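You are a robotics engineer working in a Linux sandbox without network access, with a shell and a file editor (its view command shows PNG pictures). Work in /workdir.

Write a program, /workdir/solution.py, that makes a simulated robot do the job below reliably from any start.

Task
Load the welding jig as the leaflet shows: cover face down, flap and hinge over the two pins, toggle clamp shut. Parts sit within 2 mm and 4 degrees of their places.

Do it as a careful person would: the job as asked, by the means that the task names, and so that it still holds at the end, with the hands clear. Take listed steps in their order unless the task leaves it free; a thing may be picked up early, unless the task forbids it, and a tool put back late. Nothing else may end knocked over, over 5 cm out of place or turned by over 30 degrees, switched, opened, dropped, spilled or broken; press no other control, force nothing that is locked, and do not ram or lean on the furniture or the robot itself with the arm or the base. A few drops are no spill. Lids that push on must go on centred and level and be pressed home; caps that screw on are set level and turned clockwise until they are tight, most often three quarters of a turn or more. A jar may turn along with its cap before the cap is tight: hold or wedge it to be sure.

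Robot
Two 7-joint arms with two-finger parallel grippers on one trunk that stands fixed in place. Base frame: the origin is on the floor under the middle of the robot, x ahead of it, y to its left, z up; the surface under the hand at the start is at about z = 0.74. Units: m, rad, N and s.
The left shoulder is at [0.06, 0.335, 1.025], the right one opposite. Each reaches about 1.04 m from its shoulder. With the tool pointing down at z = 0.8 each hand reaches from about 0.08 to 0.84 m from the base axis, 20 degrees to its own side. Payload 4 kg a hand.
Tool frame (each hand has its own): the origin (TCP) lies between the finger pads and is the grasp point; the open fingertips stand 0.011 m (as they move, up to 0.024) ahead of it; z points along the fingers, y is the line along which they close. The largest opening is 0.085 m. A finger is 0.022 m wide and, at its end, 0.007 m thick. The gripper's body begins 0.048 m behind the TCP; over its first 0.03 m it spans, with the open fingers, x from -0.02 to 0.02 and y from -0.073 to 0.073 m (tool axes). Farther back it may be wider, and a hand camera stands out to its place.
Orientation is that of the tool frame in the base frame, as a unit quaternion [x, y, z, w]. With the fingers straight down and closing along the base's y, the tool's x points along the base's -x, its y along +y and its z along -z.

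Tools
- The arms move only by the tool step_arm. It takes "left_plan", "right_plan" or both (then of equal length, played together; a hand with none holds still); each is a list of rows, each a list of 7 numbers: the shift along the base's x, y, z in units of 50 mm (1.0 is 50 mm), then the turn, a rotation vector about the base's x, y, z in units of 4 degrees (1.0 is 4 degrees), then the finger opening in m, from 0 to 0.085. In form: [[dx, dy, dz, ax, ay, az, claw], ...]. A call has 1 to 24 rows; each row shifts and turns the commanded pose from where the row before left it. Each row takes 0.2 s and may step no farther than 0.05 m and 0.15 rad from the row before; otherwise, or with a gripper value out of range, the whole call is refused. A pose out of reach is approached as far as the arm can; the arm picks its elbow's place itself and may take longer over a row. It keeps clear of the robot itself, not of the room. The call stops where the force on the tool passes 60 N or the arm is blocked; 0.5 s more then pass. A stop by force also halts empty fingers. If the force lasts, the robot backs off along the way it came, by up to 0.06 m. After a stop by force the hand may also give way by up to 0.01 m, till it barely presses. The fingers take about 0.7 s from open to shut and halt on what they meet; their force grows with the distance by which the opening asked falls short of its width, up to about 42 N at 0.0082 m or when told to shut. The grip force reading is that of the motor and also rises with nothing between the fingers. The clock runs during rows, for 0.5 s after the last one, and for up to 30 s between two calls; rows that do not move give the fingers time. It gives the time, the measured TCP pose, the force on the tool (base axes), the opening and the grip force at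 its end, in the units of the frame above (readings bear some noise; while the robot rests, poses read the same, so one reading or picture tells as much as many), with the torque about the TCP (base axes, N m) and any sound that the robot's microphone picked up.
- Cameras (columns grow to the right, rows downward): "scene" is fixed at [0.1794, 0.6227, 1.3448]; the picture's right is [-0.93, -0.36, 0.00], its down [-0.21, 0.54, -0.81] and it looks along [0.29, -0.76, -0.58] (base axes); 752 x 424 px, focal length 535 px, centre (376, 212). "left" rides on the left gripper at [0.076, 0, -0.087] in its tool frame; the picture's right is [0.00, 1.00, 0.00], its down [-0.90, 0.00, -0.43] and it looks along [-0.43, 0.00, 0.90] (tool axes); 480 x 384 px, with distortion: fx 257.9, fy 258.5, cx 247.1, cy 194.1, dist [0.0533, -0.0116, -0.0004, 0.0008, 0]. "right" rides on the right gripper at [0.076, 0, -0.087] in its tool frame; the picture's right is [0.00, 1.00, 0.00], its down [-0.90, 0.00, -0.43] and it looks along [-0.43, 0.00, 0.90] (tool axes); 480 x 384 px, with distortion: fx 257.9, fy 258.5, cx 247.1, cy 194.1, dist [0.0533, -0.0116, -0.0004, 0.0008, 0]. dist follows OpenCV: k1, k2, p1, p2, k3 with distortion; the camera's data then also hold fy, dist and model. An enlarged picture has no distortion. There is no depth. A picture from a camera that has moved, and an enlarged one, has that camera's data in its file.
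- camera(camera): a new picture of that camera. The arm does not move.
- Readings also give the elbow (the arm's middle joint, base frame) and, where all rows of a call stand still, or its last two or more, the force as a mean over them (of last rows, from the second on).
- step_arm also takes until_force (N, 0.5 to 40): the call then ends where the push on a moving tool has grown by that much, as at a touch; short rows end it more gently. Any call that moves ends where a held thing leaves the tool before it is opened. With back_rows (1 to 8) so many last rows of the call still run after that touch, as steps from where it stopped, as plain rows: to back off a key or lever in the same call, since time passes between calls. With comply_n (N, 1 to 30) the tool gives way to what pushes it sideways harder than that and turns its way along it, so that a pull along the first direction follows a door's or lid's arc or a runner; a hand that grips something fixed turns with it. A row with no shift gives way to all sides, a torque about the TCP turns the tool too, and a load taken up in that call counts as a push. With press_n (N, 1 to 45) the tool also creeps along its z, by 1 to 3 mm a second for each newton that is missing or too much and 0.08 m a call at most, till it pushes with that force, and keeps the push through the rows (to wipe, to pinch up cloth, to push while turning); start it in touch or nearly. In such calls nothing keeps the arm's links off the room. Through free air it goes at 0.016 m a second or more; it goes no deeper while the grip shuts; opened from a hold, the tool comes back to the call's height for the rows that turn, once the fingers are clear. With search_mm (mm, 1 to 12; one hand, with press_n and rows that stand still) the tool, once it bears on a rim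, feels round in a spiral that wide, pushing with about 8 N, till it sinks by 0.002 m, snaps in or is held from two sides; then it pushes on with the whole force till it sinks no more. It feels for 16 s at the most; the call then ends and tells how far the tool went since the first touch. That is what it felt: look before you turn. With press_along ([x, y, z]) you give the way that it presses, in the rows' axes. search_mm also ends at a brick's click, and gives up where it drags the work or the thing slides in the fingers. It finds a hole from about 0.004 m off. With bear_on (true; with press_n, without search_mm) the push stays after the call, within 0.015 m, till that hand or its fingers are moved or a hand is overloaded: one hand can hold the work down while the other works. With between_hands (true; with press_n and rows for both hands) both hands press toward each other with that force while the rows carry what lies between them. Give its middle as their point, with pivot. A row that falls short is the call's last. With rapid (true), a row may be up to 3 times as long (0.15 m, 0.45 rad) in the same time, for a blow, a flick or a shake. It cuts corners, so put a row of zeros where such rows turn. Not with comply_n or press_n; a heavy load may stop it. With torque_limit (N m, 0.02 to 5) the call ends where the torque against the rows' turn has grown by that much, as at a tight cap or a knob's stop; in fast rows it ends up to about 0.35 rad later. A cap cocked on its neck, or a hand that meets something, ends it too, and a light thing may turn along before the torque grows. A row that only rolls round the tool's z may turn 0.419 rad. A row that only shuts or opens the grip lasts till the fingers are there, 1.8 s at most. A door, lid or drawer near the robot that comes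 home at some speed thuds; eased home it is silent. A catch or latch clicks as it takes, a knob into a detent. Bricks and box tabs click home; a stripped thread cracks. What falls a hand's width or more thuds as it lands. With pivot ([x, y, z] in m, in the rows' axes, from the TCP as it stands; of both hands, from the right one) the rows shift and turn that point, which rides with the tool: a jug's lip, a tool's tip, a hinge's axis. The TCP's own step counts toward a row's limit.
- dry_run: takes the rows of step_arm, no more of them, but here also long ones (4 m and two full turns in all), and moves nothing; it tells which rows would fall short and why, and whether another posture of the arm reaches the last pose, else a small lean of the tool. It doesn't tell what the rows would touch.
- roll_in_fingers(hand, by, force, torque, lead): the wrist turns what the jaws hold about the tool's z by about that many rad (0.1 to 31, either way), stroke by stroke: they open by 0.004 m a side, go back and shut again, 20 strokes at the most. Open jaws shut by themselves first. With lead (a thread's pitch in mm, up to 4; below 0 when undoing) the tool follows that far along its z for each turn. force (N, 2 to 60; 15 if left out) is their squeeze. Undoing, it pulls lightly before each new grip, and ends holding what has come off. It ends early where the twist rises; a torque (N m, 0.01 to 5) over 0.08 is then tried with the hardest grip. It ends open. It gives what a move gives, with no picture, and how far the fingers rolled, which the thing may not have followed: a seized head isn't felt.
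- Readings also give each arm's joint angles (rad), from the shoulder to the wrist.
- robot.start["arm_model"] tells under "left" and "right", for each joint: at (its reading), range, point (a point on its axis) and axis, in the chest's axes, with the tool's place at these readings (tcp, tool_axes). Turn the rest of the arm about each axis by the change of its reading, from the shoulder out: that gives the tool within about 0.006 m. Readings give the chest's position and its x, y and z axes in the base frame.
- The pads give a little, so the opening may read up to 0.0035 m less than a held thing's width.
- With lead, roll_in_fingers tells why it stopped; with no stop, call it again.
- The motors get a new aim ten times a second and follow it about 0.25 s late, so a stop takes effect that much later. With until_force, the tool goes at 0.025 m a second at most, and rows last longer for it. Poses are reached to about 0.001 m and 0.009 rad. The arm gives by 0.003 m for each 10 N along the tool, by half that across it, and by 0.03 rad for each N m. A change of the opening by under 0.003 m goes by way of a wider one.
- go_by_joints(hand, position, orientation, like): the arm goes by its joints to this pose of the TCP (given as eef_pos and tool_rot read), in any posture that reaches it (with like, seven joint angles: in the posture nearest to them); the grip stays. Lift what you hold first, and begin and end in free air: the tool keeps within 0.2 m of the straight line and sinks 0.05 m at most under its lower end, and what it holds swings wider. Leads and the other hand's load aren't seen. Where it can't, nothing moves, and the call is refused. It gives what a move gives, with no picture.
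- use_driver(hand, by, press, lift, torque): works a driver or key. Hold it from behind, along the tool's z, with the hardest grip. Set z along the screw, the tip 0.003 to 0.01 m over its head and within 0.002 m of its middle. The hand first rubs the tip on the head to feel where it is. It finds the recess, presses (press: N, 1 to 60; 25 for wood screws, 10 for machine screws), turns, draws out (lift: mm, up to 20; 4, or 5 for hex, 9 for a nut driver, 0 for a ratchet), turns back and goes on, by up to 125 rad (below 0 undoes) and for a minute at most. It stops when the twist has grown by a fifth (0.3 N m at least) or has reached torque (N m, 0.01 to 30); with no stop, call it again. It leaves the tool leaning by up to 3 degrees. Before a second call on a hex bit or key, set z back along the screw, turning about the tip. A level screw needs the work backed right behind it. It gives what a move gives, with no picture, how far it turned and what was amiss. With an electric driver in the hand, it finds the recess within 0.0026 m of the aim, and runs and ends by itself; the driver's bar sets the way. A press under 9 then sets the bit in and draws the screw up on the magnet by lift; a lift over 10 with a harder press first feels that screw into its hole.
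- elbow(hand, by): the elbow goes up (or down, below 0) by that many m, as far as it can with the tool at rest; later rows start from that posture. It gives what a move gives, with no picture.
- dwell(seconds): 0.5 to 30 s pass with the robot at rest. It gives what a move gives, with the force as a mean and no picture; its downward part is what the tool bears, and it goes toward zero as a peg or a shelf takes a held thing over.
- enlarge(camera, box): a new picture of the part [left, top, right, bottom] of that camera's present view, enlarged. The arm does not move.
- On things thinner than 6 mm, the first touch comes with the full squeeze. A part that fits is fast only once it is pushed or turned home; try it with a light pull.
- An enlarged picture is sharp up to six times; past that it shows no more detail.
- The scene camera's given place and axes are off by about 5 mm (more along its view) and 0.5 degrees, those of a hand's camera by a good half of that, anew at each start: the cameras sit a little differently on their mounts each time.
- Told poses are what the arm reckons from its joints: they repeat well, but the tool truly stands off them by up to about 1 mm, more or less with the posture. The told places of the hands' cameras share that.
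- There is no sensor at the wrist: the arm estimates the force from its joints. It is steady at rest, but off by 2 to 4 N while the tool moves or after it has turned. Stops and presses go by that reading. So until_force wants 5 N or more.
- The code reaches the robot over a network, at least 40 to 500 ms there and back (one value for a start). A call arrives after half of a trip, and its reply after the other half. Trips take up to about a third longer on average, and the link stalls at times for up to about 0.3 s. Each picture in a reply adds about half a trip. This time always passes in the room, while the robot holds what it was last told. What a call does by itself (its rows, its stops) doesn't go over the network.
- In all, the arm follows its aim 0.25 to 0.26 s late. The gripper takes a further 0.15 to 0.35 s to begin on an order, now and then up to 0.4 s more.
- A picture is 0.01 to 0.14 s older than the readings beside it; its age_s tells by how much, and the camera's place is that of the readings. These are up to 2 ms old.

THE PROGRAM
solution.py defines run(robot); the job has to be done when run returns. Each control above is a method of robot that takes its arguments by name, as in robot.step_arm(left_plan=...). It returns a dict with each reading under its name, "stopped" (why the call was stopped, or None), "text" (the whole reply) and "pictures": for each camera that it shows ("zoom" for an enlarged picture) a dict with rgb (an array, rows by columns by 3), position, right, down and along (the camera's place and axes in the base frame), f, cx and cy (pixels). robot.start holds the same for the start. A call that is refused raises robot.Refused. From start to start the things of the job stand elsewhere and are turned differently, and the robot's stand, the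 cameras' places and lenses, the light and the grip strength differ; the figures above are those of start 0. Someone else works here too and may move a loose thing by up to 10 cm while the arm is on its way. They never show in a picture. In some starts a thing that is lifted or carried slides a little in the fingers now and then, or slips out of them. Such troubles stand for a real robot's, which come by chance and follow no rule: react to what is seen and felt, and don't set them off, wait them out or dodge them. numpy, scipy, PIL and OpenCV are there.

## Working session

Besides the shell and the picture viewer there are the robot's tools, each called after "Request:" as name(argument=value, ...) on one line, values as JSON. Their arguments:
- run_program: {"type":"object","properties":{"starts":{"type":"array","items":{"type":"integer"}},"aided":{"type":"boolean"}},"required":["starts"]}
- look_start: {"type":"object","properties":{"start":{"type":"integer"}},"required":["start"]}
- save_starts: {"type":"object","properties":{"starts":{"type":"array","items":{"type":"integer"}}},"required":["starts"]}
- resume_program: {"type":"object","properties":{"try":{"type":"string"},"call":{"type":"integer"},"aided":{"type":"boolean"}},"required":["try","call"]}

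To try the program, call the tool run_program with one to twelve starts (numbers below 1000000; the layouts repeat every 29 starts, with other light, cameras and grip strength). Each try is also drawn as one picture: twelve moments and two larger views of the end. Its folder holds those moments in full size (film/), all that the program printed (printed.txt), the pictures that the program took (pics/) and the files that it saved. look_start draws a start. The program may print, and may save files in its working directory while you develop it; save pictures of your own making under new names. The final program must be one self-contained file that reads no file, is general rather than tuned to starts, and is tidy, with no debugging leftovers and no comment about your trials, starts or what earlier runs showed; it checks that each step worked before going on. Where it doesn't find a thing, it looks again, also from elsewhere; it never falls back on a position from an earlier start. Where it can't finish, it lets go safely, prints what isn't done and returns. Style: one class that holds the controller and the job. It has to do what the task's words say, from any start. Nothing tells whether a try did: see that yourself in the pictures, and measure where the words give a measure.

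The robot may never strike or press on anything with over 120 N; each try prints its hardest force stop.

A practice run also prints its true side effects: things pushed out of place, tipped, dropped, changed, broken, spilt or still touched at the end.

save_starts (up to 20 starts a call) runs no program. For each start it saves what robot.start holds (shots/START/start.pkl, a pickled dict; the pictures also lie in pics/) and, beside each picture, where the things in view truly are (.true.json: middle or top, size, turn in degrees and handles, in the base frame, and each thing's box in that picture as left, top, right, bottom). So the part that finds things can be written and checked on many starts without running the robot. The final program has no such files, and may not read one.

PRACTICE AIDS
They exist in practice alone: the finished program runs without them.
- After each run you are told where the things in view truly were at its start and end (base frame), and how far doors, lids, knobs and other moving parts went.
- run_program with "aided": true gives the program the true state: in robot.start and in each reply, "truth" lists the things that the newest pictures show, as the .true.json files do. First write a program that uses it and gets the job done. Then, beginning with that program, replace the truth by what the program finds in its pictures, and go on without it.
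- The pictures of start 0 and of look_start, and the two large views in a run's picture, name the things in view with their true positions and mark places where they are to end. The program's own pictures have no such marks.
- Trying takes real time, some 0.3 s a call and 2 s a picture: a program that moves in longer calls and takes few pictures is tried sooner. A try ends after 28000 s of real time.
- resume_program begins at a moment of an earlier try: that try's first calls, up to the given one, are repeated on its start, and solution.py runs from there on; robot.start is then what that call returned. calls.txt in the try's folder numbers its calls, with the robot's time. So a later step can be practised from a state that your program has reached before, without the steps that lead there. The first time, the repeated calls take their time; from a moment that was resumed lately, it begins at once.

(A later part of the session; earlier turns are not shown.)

View /workdir/v/a.png

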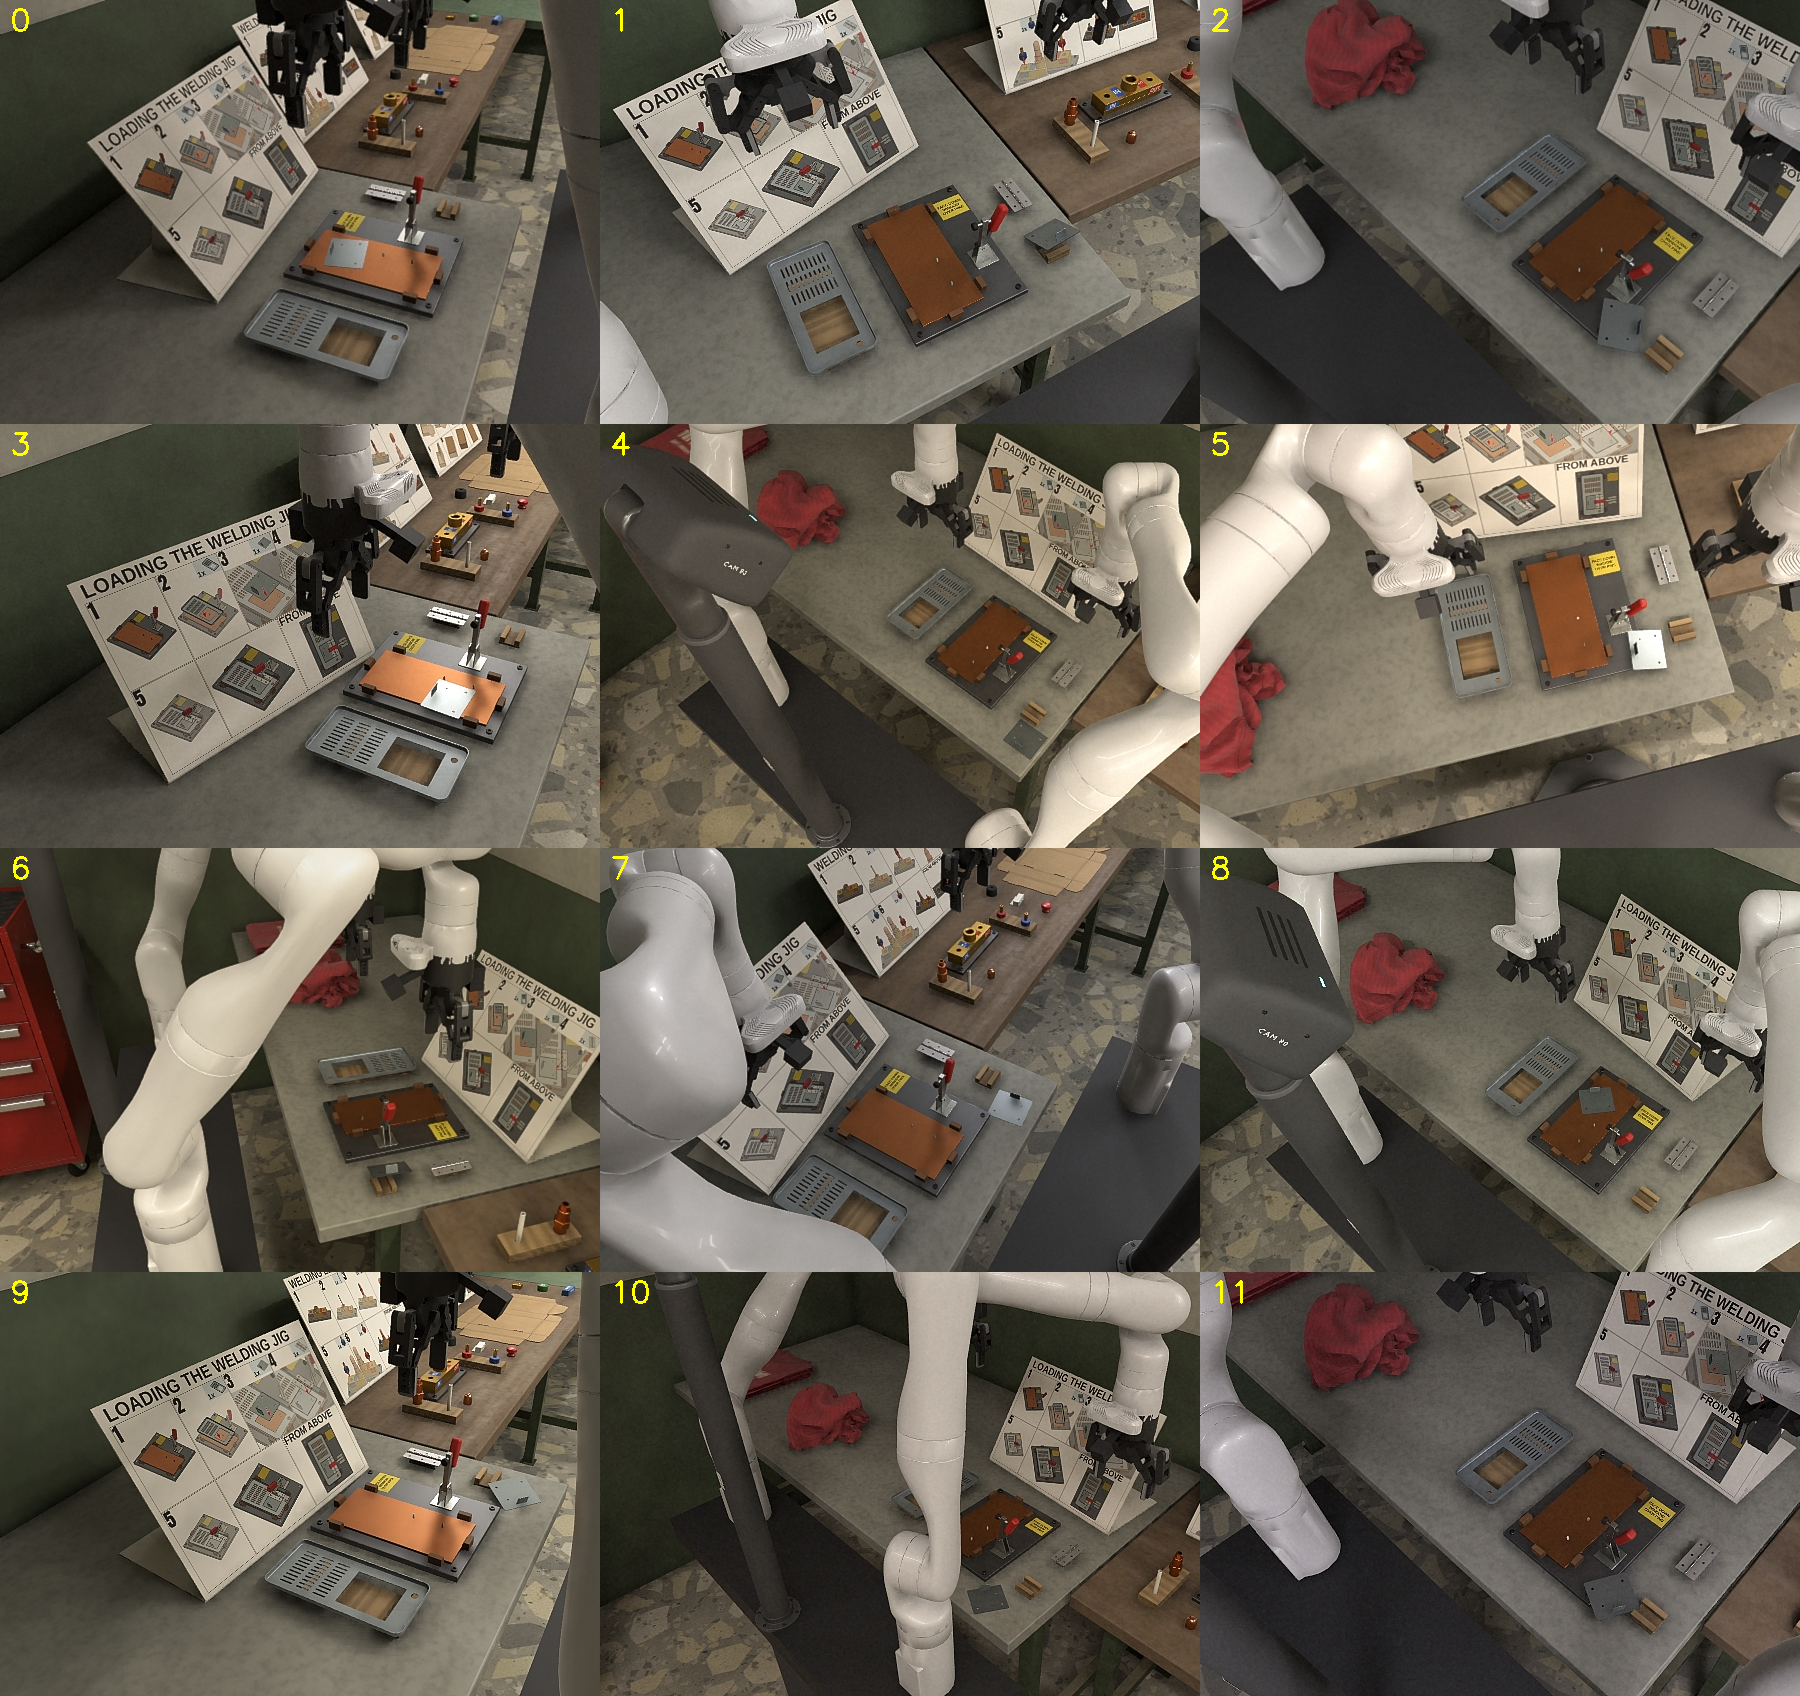

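```bash
cd /workdir; cat > lib.py <<'EOF'
import numpy as np, cv2, pickle
from scipy.spatial.transform import Rotation as Rot
DOWN=np.array([[-1.,0,0],[0,1,0],[0,0,-1]])
def Rz(a): return Rot.from_rotvec([0,0,np.radians(a)]).as_matrix()
def Ry(a): return Rot.from_rotvec([0,np.radians(a),0]).as_matrix()
def Rx(a): return Rot.from_rotvec([np.radians(a),0,0]).as_matrix()
CAMP=np.array([0.076,0,-0.087]); CAMA=np.array([-0.43,0,0.903])
class B:
    def __init__(s,robot):
        s.r=robot; s.last=robot.start; s.n=0
        s.claw={h:min(0.085,s.last[h+'_width']) for h in('left','right')}
    def pose(s,h): return np.array(s.last[h+'_eef_pos']),Rot.from_quat(s.last[h+'_tool_rot']).as_matrix()
    def move(s,h,p=None,R=None,claw=None,step=0.04,**kw):
        p0,R0=s.pose(h)
        p=p0 if p is None else np.array(p,float); R=R0 if R is None else R
        if claw is not None: s.claw[h]=claw
        rv=Rot.from_matrix(R@R0.T).as_rotvec(); d=p-p0
        n=int(max(1,np.ceil(np.linalg.norm(d)/step),np.ceil(np.linalg.norm(rv)/0.14)))
        row=[*map(float,d/n/0.05),*map(float,np.degrees(rv)/n/4),s.claw[h]]
        while n>0:
            k=min(n,24); n-=k
            s.last=s.r.step_arm(**{h+'_plan':[row]*k},**kw)
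            if s.last['stopped']: print('stopped',s.last['stopped']); break
        return s.last
    def view(s,h,target,dist,R):
        return s.move(h,np.array(target)-R@(CAMP+CAMA*dist),R)
    def save(s,name,pic,h=None):
        pic=dict(pic)
        if h: pic['tcp'],pic['R']=s.pose(h)
        pickle.dump(pic,open(name+'.pkl','wb')); cv2.imwrite(name+'.png',pic['rgb'][:,:,::-1])
    def zoom(s,h,box,name):
        r=s.r.enlarge(camera=h,box=box); s.save(name,r['pictures']['zoom'],h if h!='scene' else None); return r
    def cam(s,h,name):
        r=s.r.camera(camera=h); s.save(name,r['pictures'][h],h if h!='scene' else None); return r
EOF
cat lib.py > solution.py; cat >> solution.py <<'EOF'
def run(robot):
    b=B(robot)
    r=b.move('left',[0.40,0.35,1.1])
    print(r['text']); print({k:(v if k!='pictures' else list(v)) for k,v in r.items() if k!='text'})
    b.view('right',[0.737,-0.046,0.873],0.32,Ry(-25)@DOWN)
    r=b.cam('right','leaf'); print(r['text'])
    r=b.zoom('right',[40,60,440,330],'leafz'); print(r['text']); print({k:(v if k!='rgb' else v.shape) for k,v in r['pictures']['zoom'].items()})
    for i,(x,y) in enumerate([(60,80),(230,80),(60,180),(230,180)]):
        b.zoom('right',[x,y,x+190,y+130],'leaf%d'%i)
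    b.view('right',[0.481,-0.215,0.759],0.2,DOWN)
    b.cam('right','hinge'); b.zoom('right',[167,130,327,258],'hingez')
    b.move('right',[0.45,-0.2,1.0])
    b.view('right',[0.43,-0.03,0.756],0.33,DOWN)
    b.cam('right','jig'); b.zoom('right',[87,66,407,322],'jigz')
    b.view('right',[0.479,-0.014,0.756],0.22,DOWN)
    b.zoom('right',[167,130,327,258],'flapz')
    b.view('right',[0.431,0.165,0.764],0.3,DOWN)
    b.zoom('right',[87,66,407,322],'coverz')
EOF
```

```text
(no output)
```

Request:
run_program(starts=[0], aided=true)

```text
start 0: the program ran to its end; ended at 16 s after 19 calls; force stops 0; side effects: none; picture: runs/003_start0/film.png
truly, at the start (base frame, m): pressed cover middle [0.431, 0.165, 0.764], turned 90.0 degrees; tabbed flap middle [0.479, -0.014, 0.764], turned -167.0 degrees; flat hinge middle [0.481, -0.215, 0.759], turned -90.0 degrees; toggle clamp middle [0.391, -0.115, 0.829], turned to 95.0 degrees (shut 0.0, open 95.0); water tube middle [0.513, -0.415, 0.783], turned -90.0 degrees; copper shank middle [0.589, -0.415, 0.783], turned -90.0 degrees; leaflet middle [0.737, -0.046, 0.873], turned -86.0 degrees
truly, at the end (base frame, m): pressed cover middle [0.431, 0.165, 0.764], turned 90.0 degrees; tabbed flap middle [0.479, -0.014, 0.764], turned -167.0 degrees; flat hinge middle [0.481, -0.215, 0.759], turned -90.0 degrees; toggle clamp middle [0.391, -0.115, 0.829], turned to 95.0 degrees (shut 0.0, open 95.0); leaflet middle [0.737, -0.046, 0.873], turned -86.0 degrees; red work t-shirt middle [0.43, 0.659, 0.784], its own corners (two of the hem, then the upper outer ends) [[0.419, 0.729, 0.741], [0.423, 0.518, 0.749], [0.369, 0.606, 0.741], [0.38, 0.644, 0.741]], the middle of its top edge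 [0.358, 0.589, 0.741], 13% lying open
truly, parts that move: toggle clamp turns from 0 (shut) to 95 (open) degrees: 95 at the start, 95 to 95 on the way, 95 at the end
ist_force': [-1.0, 1.4, -0.2], 'left_torque': [-0.18, -0.13, 0.07], 'left_width': 0.0851, 'left_finger_force': 0.0, 'left_joint angles': [-0.934, 0.155, -1.012, 1.593, 0.133, 1.464, 3.056], 'left_elbow': [0.0889, 0.383, 1.441], 'right_eef_pos': [0.4262, -0.1717, 1.0657], 'right_tool_rot': [-0.001, 1.0, 0.001, 0.0], 'right_wrist_force': [0.3, -0.3, 0.4], 'right_torque': [0.05, 0.11, -0.07], 'right_width': 0.0851, 'right_finger_force': 0.1, 'right_joint angles': [-0.188, 0.307, -0.805, 1.529, 0.222, 1.398, 2.513], 'right_elbow': [0.179, -0.3601, 1.4269], "left joints allow a turn about the tool's z of": [0.0, -6.109], 'chest position': [-0.0, -0.0, 1.0247], 'chest axes': [[1.0, 0.0, 0.0], [0.0, 1.0, 0.0], [0.0, 0.0, 1.0]], 'truth': [{'name': 'pressed cover', 'centre': [0.431, 0.165, 0.764], 'size': [0.105, 0.22, 0.008], 'yaw': 90.0, 'tilt': 180, 'foot_top_z': [0.76, 0.768]}, {'name': 'tabbed flap', 'centre': [0.479, -0.014, 0.764], 'size': [0.066, 0.074, 0.017], 'yaw': -167.0, 'tilt': 0, 'foot_top_z': [0.756, 0.773]}, {'name': 'flat hinge', 'centre': [0.481, -0.215, 0.759], 'size': [0.038, 0.075, 0.005], 'yaw': -90.0, 'tilt': 0, 'foot_top_z': [0.756, 0.761]}, {'name': 'toggle clamp', 'centre': [0.391, -0.115, 0.829], 'handles': [[0.391, -0.127, 0.839]], 'moves': 'turns', 'axis': [1.0, 0.0, 0.0], 'pivot': [0.391, -0.098, 0.784], 'now': 95.0, 'shut_open': [0.0, 95.0]}, {'name': 'water tube', 'centre': [0.513, -0.415, 0.783], 'size': [0.008, 0.008, 0.075], 'yaw': -90.0, 'tilt': 0, 'foot_top_z': [0.746, 0.821]}, {'name': 'copper shank', 'centre': [0.589, -0.415, 0.783], 'size': [0.027, 0.027, 0.073], 'yaw': -90.0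, 'tilt': 0, 'foot_top_z': [0.746, 0.819]}, {'name': 'leaflet', 'centre': [0.737, -0.046, 0.873], 'size': [0.42, 0.193, 0.265], 'yaw': -86.0, 'tilt': 0, 'foot_top_z': [0.74, 1.005]}, {'name': 'red work t-shirt', 'centre': [0.43, 0.659, 0.784], 'corners': [[0.282, 0.638, 0.741], [0.423, 0.518, 0.749], [0.553, 0.65, 0.775], [0.399, 0.783, 0.748]], 'top_z': 0.857, 'own_corners': [[0.419, 0.729, 0.741], [0.423, 0.518, 0.749], [0.369, 0.606, 0.741], [0.38, 0.644, 0.741]], 'lies_open': 0.13, 'neck': [0.358, 0.589, 0.741]}], 'pictures': []}
taken
1.23 times; it has an f, cx and cy of its own
{'position': array([ 0.4892, -0.0472,  1.0762]), 'right': array([-8.e-04,  1.e+00, -3.e-04]), 'down': array([6.357e-01, 7.000e-04, 7.719e-01]), 'along': array([ 7.719e-01,  4.000e-04, -6.357e-01]), 'f': 317.7, 'cx': 248.5, 'cy': 190.7, 'age_s': 0.029, 'rgb': (384, 480, 3)}
```

```bash
cd /workdir; ls runs runs/003_start0 runs/003_start0/*/; head -c 1500 runs/003_start0/printed.txt; cat runs/003_start0/calls.txt | cut -c1-150; cat > mont.py <<'EOF'
import sys,cv2,numpy as np
out,cols,scale=sys.argv[1],int(sys.argv[2]),float(sys.argv[3])
ims=[cv2.imread(f) for f in sys.argv[4:]]
h=max(i.shape[0] for i in ims); w=max(i.shape[1] for i in ims)
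ims=[cv2.copyMakeBorder(i,0,h-i.shape[0],0,w-i.shape[1],0) for i in ims]
ims=[cv2.resize(i,None,fx=scale,fy=scale,interpolation=cv2.INTER_CUBIC if scale>1 else cv2.INTER_AREA) for i in ims]
for i,f in zip(ims,sys.argv[4:]): cv2.putText(i,f.replace('runs/','')[-34:],(3,12),0,0.4,(0,255,255),1)
while len(ims)%cols: ims.append(ims[0]*0)
cv2.imwrite(out,np.vstack([np.hstack(ims[i:i+cols]) for i in range(0,len(ims),cols)]))
EOF
cd runs/003_start0; python3 ../../mont.py ../../v/a.png 3 1 leaf.png leafz.png leaf?.png;  python3 ../../mont.py ../../v/b.png 3 1.2 hinge.png hingez.png jig.png jigz.png flapz.png coverz.png
```

```text
runs:
003_start0

runs/003_start0:
calls.txt
coverz.pkl
coverz.png
film
film.png
flapz.pkl
flapz.png
hinge.pkl
hinge.png
hingez.pkl
hingez.png
jig.pkl
jig.png
jigz.pkl
jigz.png
leaf.pkl
leaf.png
leaf0.pkl
leaf0.png
leaf1.pkl
leaf1.png
leaf2.pkl
leaf2.png
leaf3.pkl
leaf3.png
leafz.pkl
leafz.png
pics
printed.txt
solution.py

runs/003_start0/film/:
00_0s.png
01_0s.png
02_5s.png
03_5s.png
04_5s.png
05_5s.png
06_12s.png
07_12s.png
08_12s.png
09_12s.png
10_16s.png
11_16s.png

runs/003_start0/pics/:
000_left.json
000_left.png
000_right.json
000_right.png
000_scene.json
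000_scene.png
003_right.json
003_right.png
004_zoom.json
004_zoom.png
005_zoom.json
005_zoom.png
007_zoom.json
007_zoom.png
008_zoom.json
008_zoom.png
009_zoom.json
009_zoom.png
011_right.json
011_right.png
012_zoom.json
012_zoom.png
016_right.json
016_right.png
017_zoom.json
017_zoom.png
019_zoom.json
019_zoom.png
021_zoom.json
021_zoom.png
time: 2.2
left_eef_pos: [0.4, 0.3491, 1.0996]
left_tool_rot: [0.001, 1.0, 0.0, 0.0]
left_wrist_force: [-1.0, 1.4, -0.2]
left_torque: [-0.18, -0.13, 0.07]
left_width: 0.0851
left_finger_force: 0.0
left_joint angles: [-0.934, 0.155, -1.012, 1.593, 0.133, 1.464, 3.056]
left_elbow: [0.0889, 0.383, 1.441]
right_eef_pos: [0.4262, -0.1717, 1.0657]
right_tool_rot: [-0.001, 1.0, 0.001, 0.0]
right_wrist_force: [0.3, -0.3, 0.4]
right_torque: [0.05, 0.11, -0.07]
right_width: 0.0851
right_finger_force: 0.1
right_joint angles: [-0.188, 0.307, -0.805, 1.529, 0.222, 1.398, 2.513]
right_elbow: [0.179, -0.3601, 1.4269]
left joints allow a turn about the tool's z of: [0.0, -6.109]
chest position: [-0.0, -0.0, 1.0247]
chest axes: [[1.0, 0.0, 0.0], [0.0, 1.0, 0.0], [0.0, 0.0, 1.0]]
{'stopped': None, 'time': 2.2, 'left_eef_pos': [0.4, 0.3491, 1.0996], 'left_tool_rot': [0.001, 1.0, 0.0, 0.0], 'left_wrist_force': [-1.0, 1.4, -0.2], 'left_torque': [-0.18, -0.13, 0.07], 'left_width': 0.0851, 'left_finger_force': 0.0, 'left_joint angles': [-0.934, 0.155, -1.012, 1.593, 0.133, 1.464, 3.056], 'left_elbow': [0.0889, 0.383, 1.441], 'right_eef_pos': [0.4262, -0.1717, 1.0657], 'right_tool_rot': [-0.001, 1.0, 0.001, 0.0], 'right_wrist_force': [0.3, -0.3, 0.4], 'right_torque': [0.05, 0.11, -0.07], 'right_width': 0.0851, 'right_finger_force': 0.1, 'right_joint angles': [-0.188, 0.307, -0.805, 1.529, 0.222, 1.398, 2.513], 'right_elbow': [0.179, -0.3601, 1.4269], "left joints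 allow a turn about the tool's z of": 1 2.2 s step_arm
2 4.8 s step_arm
3 4.8 s camera
4 5.0 s enlarge
5 5.1 s enlarge
6 5.3 s enlarge
7 5.4 s enlarge
8 5.6 s enlarge
9 8.4 s step_arm
10 8.4 s camera
11 8.6 s enlarge
12 10.0 s step_arm
13 12.4 s step_arm
14 12.5 s camera
15 12.6 s enlarge
16 14.1 s step_arm
17 14.1 s enlarge
18 16.0 s step_arm
19 16.1 s enlarge
```

View /workdir/v/a.png

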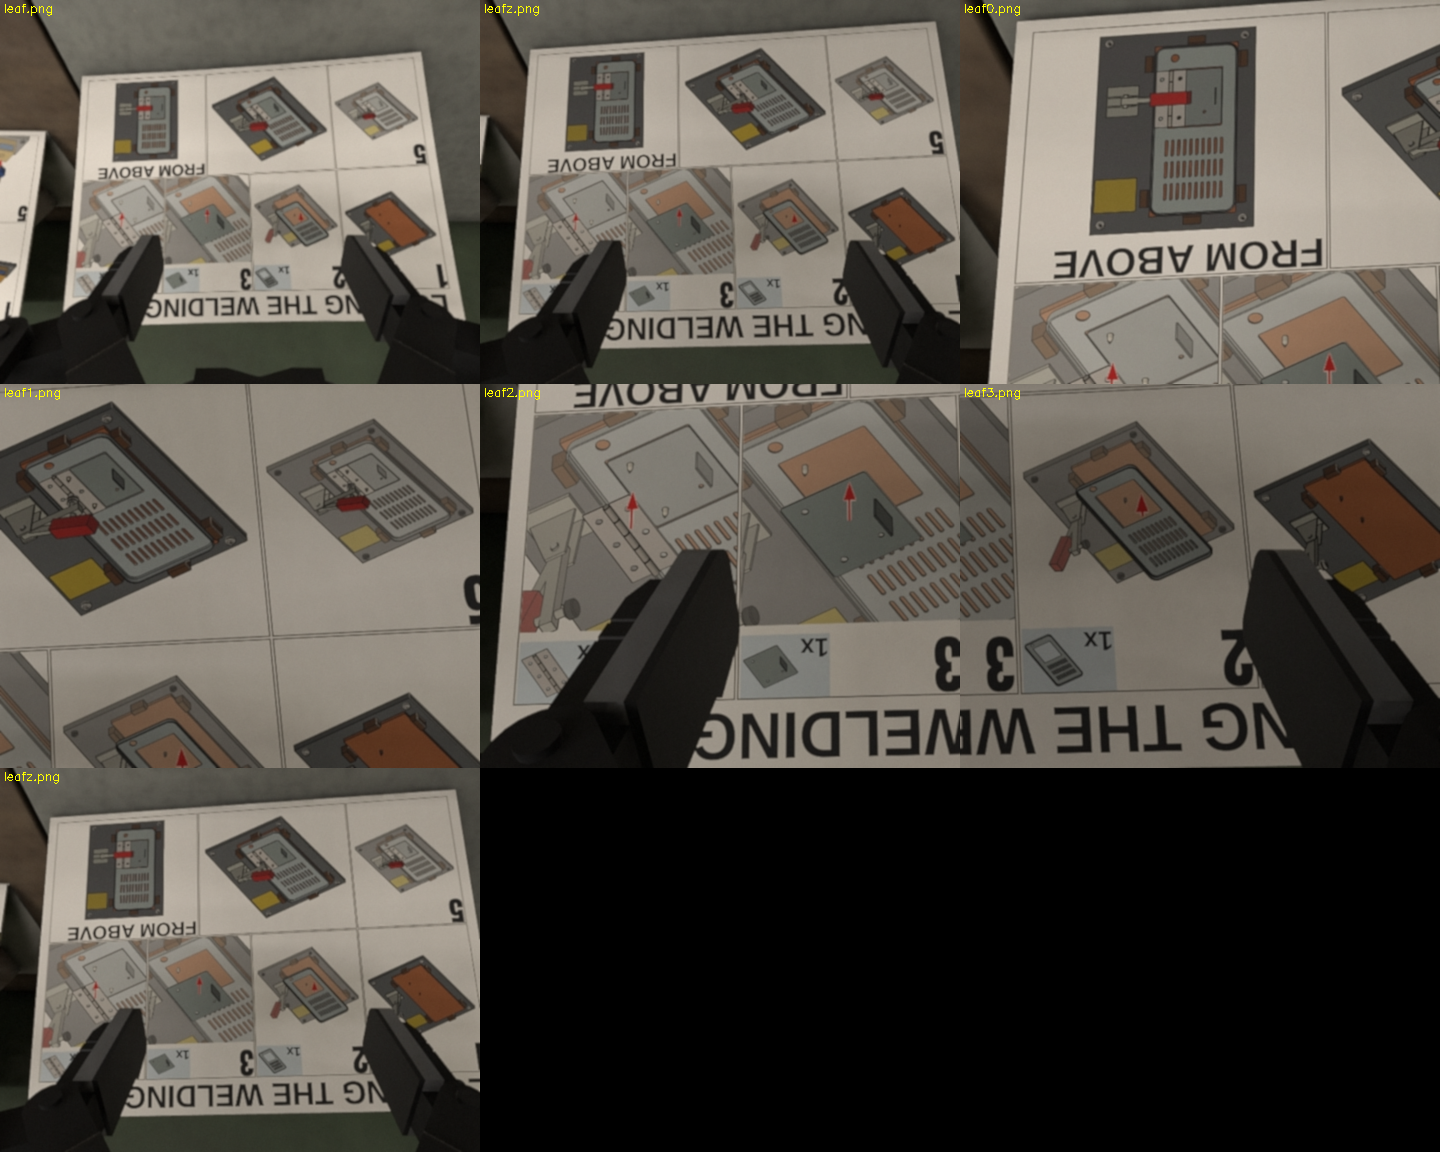

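View /workdir/v/b.png

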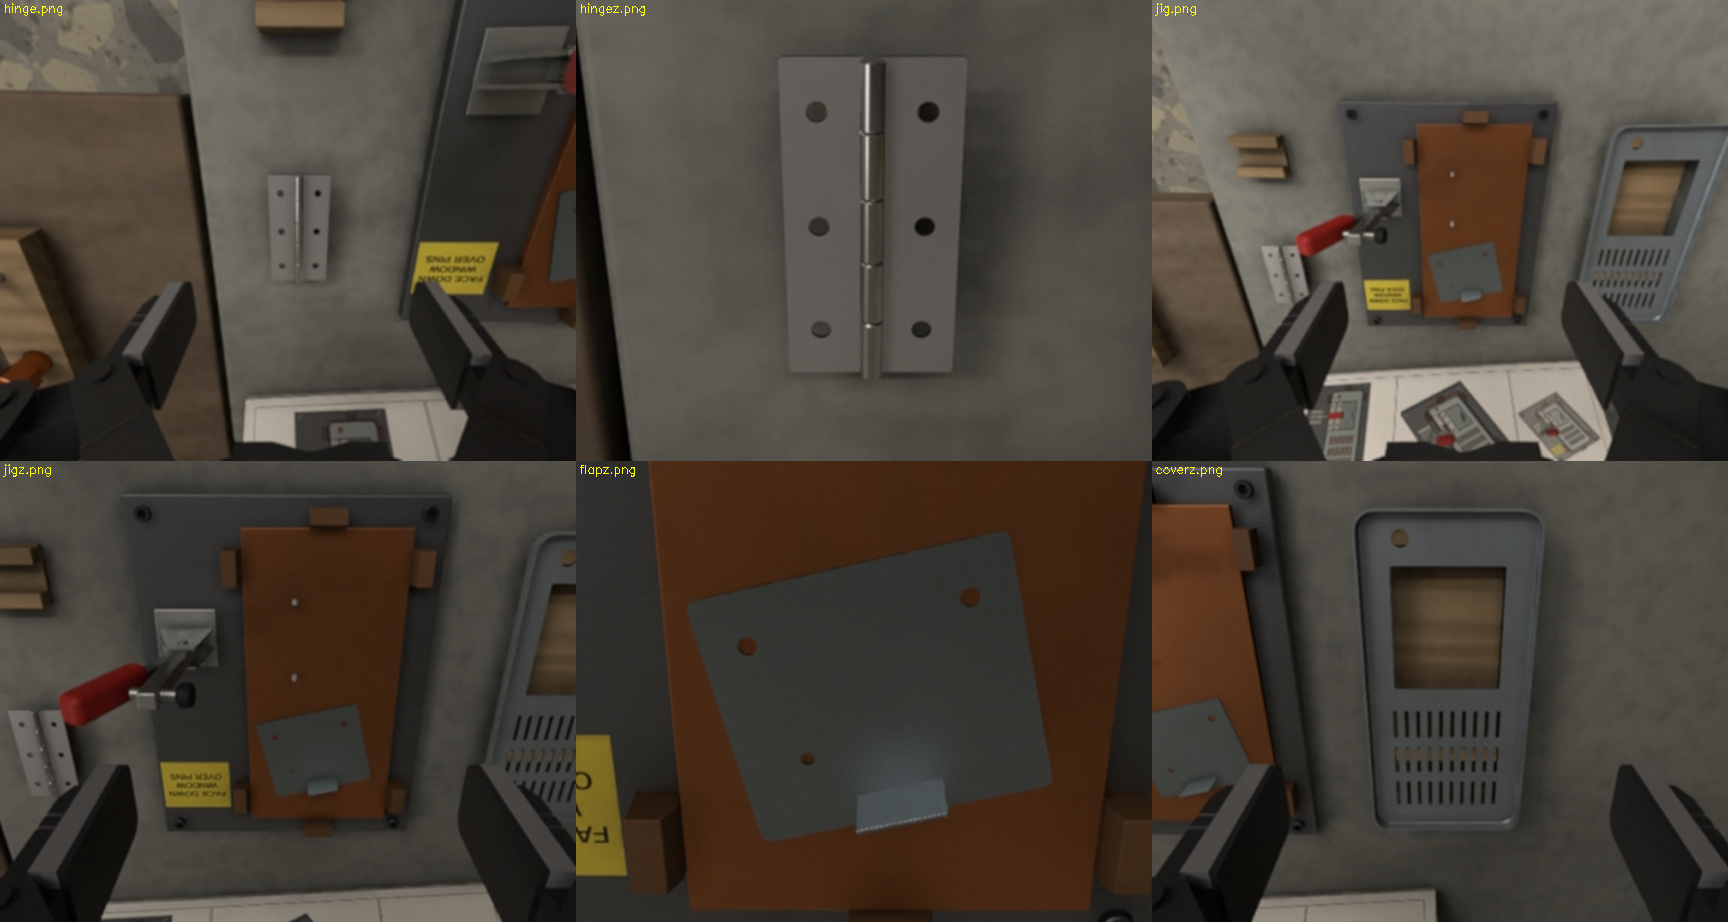

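```bash
cd /workdir; cat lib.py > solution.py; cat >> solution.py <<'EOF'
def zb(k,cx=247,cy=194): return [cx-240/k,cy-192/k,cx+240/k,cy+192/k]
def run(robot):
    b=B(robot)
    r=b.move('left',[0.45,0.45,1.1],Rz(60)@DOWN)
    def V(name,t,d,yaw,tilt,k):
        R=Rz(yaw)@Ry(tilt)@DOWN
        r=b.view('right',t,d,R)
        print(name,r['right_eef_pos'],r['right_joint angles'],[ (k_,v) for k_,v in r.items() if 'allow' in k_])
        b.zoom('right',zb(k),name)
    pin=[0.391,-0.04,0.76]
    V('jig0',[0.42,-0.03,0.756],0.35,0,25,1.2)
    V('jig1',[0.43,-0.03,0.756],0.35,-90,25,1.2)
    V('jig2',[0.43,-0.03,0.756],0.35,-90,0,1.2)
    V('pin1',pin,0.22,-90,0,3)
    V('pin2',pin,0.25,-90,-30,3.5)
    V('clamp1',[0.391,-0.1,0.81],0.25,-90,-30,2)
    V('flap1',[0.479,-0.014,0.76],0.25,-77,-30,3.5)
    V('flap2',[0.479,-0.014,0.76],0.25,-77,15,3.5)
    V('cov1',[0.431,0.165,0.764],0.33,-45,15,1.5)
    V('cov2',[0.431,0.165,0.764],0.33,0,20,1.7)
    V('cov3',[0.431,0.165,0.764],0.33,90,20,2)
    V('cov4',[0.431,0.165,0.764],0.33,90,-20,2)
    V('jig3',[0.43,-0.03,0.756],0.38,90,10,1.3)
    V('hin1',[0.481,-0.215,0.759],0.25,90,20,4)
    V('hin2',[0.481,-0.215,0.759],0.25,90,-40,4)
    V('hin3',[0.481,-0.215,0.759],0.25,0,20,3.5)
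    V('hin4',[0.481,-0.215,0.759],0.25,10,-35,4)
    V('clamp2',[0.391,-0.1,0.81],0.28,0,-25,2.5)
    V('jig4',[0.43,-0.03,0.756],0.35,0,-10,1.5)
EOF
```

```text
(no output)
```

Request:
run_program(starts=[29], aided=true)

```text
start 29: the program ran to its end; ended at 37 s after 39 calls; force stops 0; side effects: none; picture: runs/004_start29/film.png
truly, at the start (base frame, m): pressed cover middle [0.431, 0.165, 0.764], turned 90.0 degrees; tabbed flap middle [0.479, -0.014, 0.764], turned -167.0 degrees; flat hinge middle [0.481, -0.215, 0.759], turned -90.0 degrees; toggle clamp middle [0.391, -0.115, 0.829], turned to 95.0 degrees (shut 0.0, open 95.0); water tube middle [0.513, -0.415, 0.783], turned -90.0 degrees; copper shank middle [0.589, -0.415, 0.783], turned -90.0 degrees; leaflet middle [0.737, -0.046, 0.873], turned -86.0 degrees; electrode cap middle [0.501, -0.505, 0.752], turned -90.0 degrees
truly, at the end (base frame, m): pressed cover middle [0.431, 0.165, 0.764], turned 90.0 degrees; tabbed flap middle [0.479, -0.014, 0.764], turned -167.0 degrees; flat hinge middle [0.481, -0.215, 0.759], turned -90.0 degrees; toggle clamp middle [0.391, -0.115, 0.829], turned to 95.0 degrees (shut 0.0, open 95.0); red work t-shirt middle [0.43, 0.659, 0.784], its own corners (two of the hem, then the upper outer ends) [[0.419, 0.729, 0.741], [0.423, 0.518, 0.749], [0.369, 0.606, 0.741], [0.38, 0.644, 0.741]], the middle of its top edge [0.358, 0.589, 0.741], 13% lying open; leaflet middle [0.737, -0.046, 0.873], turned -86.0 degrees
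truly, parts that move: toggle clamp turns from 0 (shut) to 95 (open) degrees: 95 at the start, 95 to 95 on the way, 95 at the end
38] [("right joints allow a turn about the tool's z of", [4.538, -2.967])]
pin1 [0.3914, -0.0211, 0.8725] [0.394, 0.604, -0.536, 1.733, 0.379, 0.908, 0.482] [("right joints allow a turn about the tool's z of", [4.887, -3.142])]
pin2 [0.3913, 0.0565, 0.8637] [0.876, 1.005, -0.347, 1.011, 0.501, 1.663, 0.347] [("right joints allow a turn about the tool's z of", [4.189, -2.967])]
clamp1 [0.39, -0.0037, 0.9157] [0.789, 0.829, -0.363, 1.213, 0.492, 1.635, 0.377] [("right joints allow a turn about the tool's z of", [4.538, -2.967])]
flap1 [0.4576, 0.0809, 0.8632] [0.888, 1.107, -0.335, 0.782, 0.63, 1.719, 0.644] [("right joints allow a turn about the tool's z of", [4.014, -2.618])]
flap2 [0.4801, -0.0193, 0.9023] [0.051, 0.709, -0.733, 1.559, 0.262, 0.915, 1.021] [("right joints allow a turn about the tool's z of", [5.061, -2.618])]
cov1 [0.4251, 0.1715, 0.9856] [0.534, 0.911, -0.799, 0.86, 0.351, 1.473, 1.262] [("right joints allow a turn about the tool's z of", [4.712, -1.92])]
cov2 [0.4406, 0.1651, 0.9841] [0.747, 1.189, -0.815, 0.15, 0.48, 2.042, 2.119] [("right joints allow a turn about the tool's z of", [5.061, -0.873])]
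cov3 [0.4402, 0.1652, 0.9846] [0.756, 1.196, -0.812, 0.127, 0.483, 2.056, 2.133] [("right joints allow a turn about the tool's z of", [5.236, -0.873])]
cov4 [0.4309, 0.0315, 0.9397] [-0.089, 1.285, -1.85, 1.662, 1.278, 1.457, 3.068] [("right joints allow a turn about the tool's z of", [6.283, 0.0])]
jig3 [0.4295, -0.0495, 1.0044] [0.075, 1.21, -1.969, 1.428, 1.241, 2.049, 3.063] [("right joints allow a turn about the tool's z of", [6.283, 0.0])]
hin1 [0.432, -0.0648, 0.9926] [0.049, 1.22, -1.951, 1.463, 1.239, 2.051, 3.056] [("right joints allow a turn about the tool's z of", [6.283, 0.0])]
hin2 [0.4453, -0.1462, 0.9465] [-0.236, 1.496, -2.243, 1.777, 1.344, 2.049, 3.056] [("right joints allow a turn about the tool's z of", [6.283, 0.0])]
hin3 [0.4993, -0.2146, 0.8996] [-0.342, 1.222, -1.504, 1.304, 0.923, 1.798, 2.149] [("right joints allow a turn about the tool's z of", [6.283, -1.047])]
hin4 [0.3942, -0.2305, 0.8614] [-0.579, 0.888, -1.557, 2.529, 1.679, 1.127, 1.204] [("right joints allow a turn about the tool's z of", [4.189, -1.745])]
clamp2 [0.2806, -0.0995, 0.9418] [0.03, 0.55, -1.607, 2.272, 1.08, 1.244, 0.918] [("right joints allow a turn about the tool's z of", [4.363, -2.443])]
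jig4 [0.3172, -0.0299, 0.9677] [0.051, 0.757, -1.56, 1.855, 0.942, 1.401, 1.304] [("right joints allow a turn about the tool's z of", [5.061, -2.094])]
```

```bash
cd /workdir/runs/004_start29; head -3 printed.txt; python3 ../../mont.py ../../v/a.png 4 1 jig?.png pin?.png clamp?.png flap?.png cov[124].png hin[34].png
```

```text
jig0 [0.4496, -0.0295, 0.9947] [0.168, 0.941, -0.995, 0.955, 0.394, 1.812, 2.18] [("right joints allow a turn about the tool's z of", [5.934, -1.222])]
jig1 [0.4298, -0.0602, 0.9954] [-0.262, 0.412, -0.857, 1.773, -0.087, 0.86, 1.101] [("right joints allow a turn about the tool's z of", [4.538, -3.142])]
jig2 [0.4304, 0.0444, 0.9844] [0.475, 0.632, -0.569, 1.271, 0.326, 1.332, 0.538] [("right joints allow a turn about the tool's z of", [4.538, -2.967])]
```

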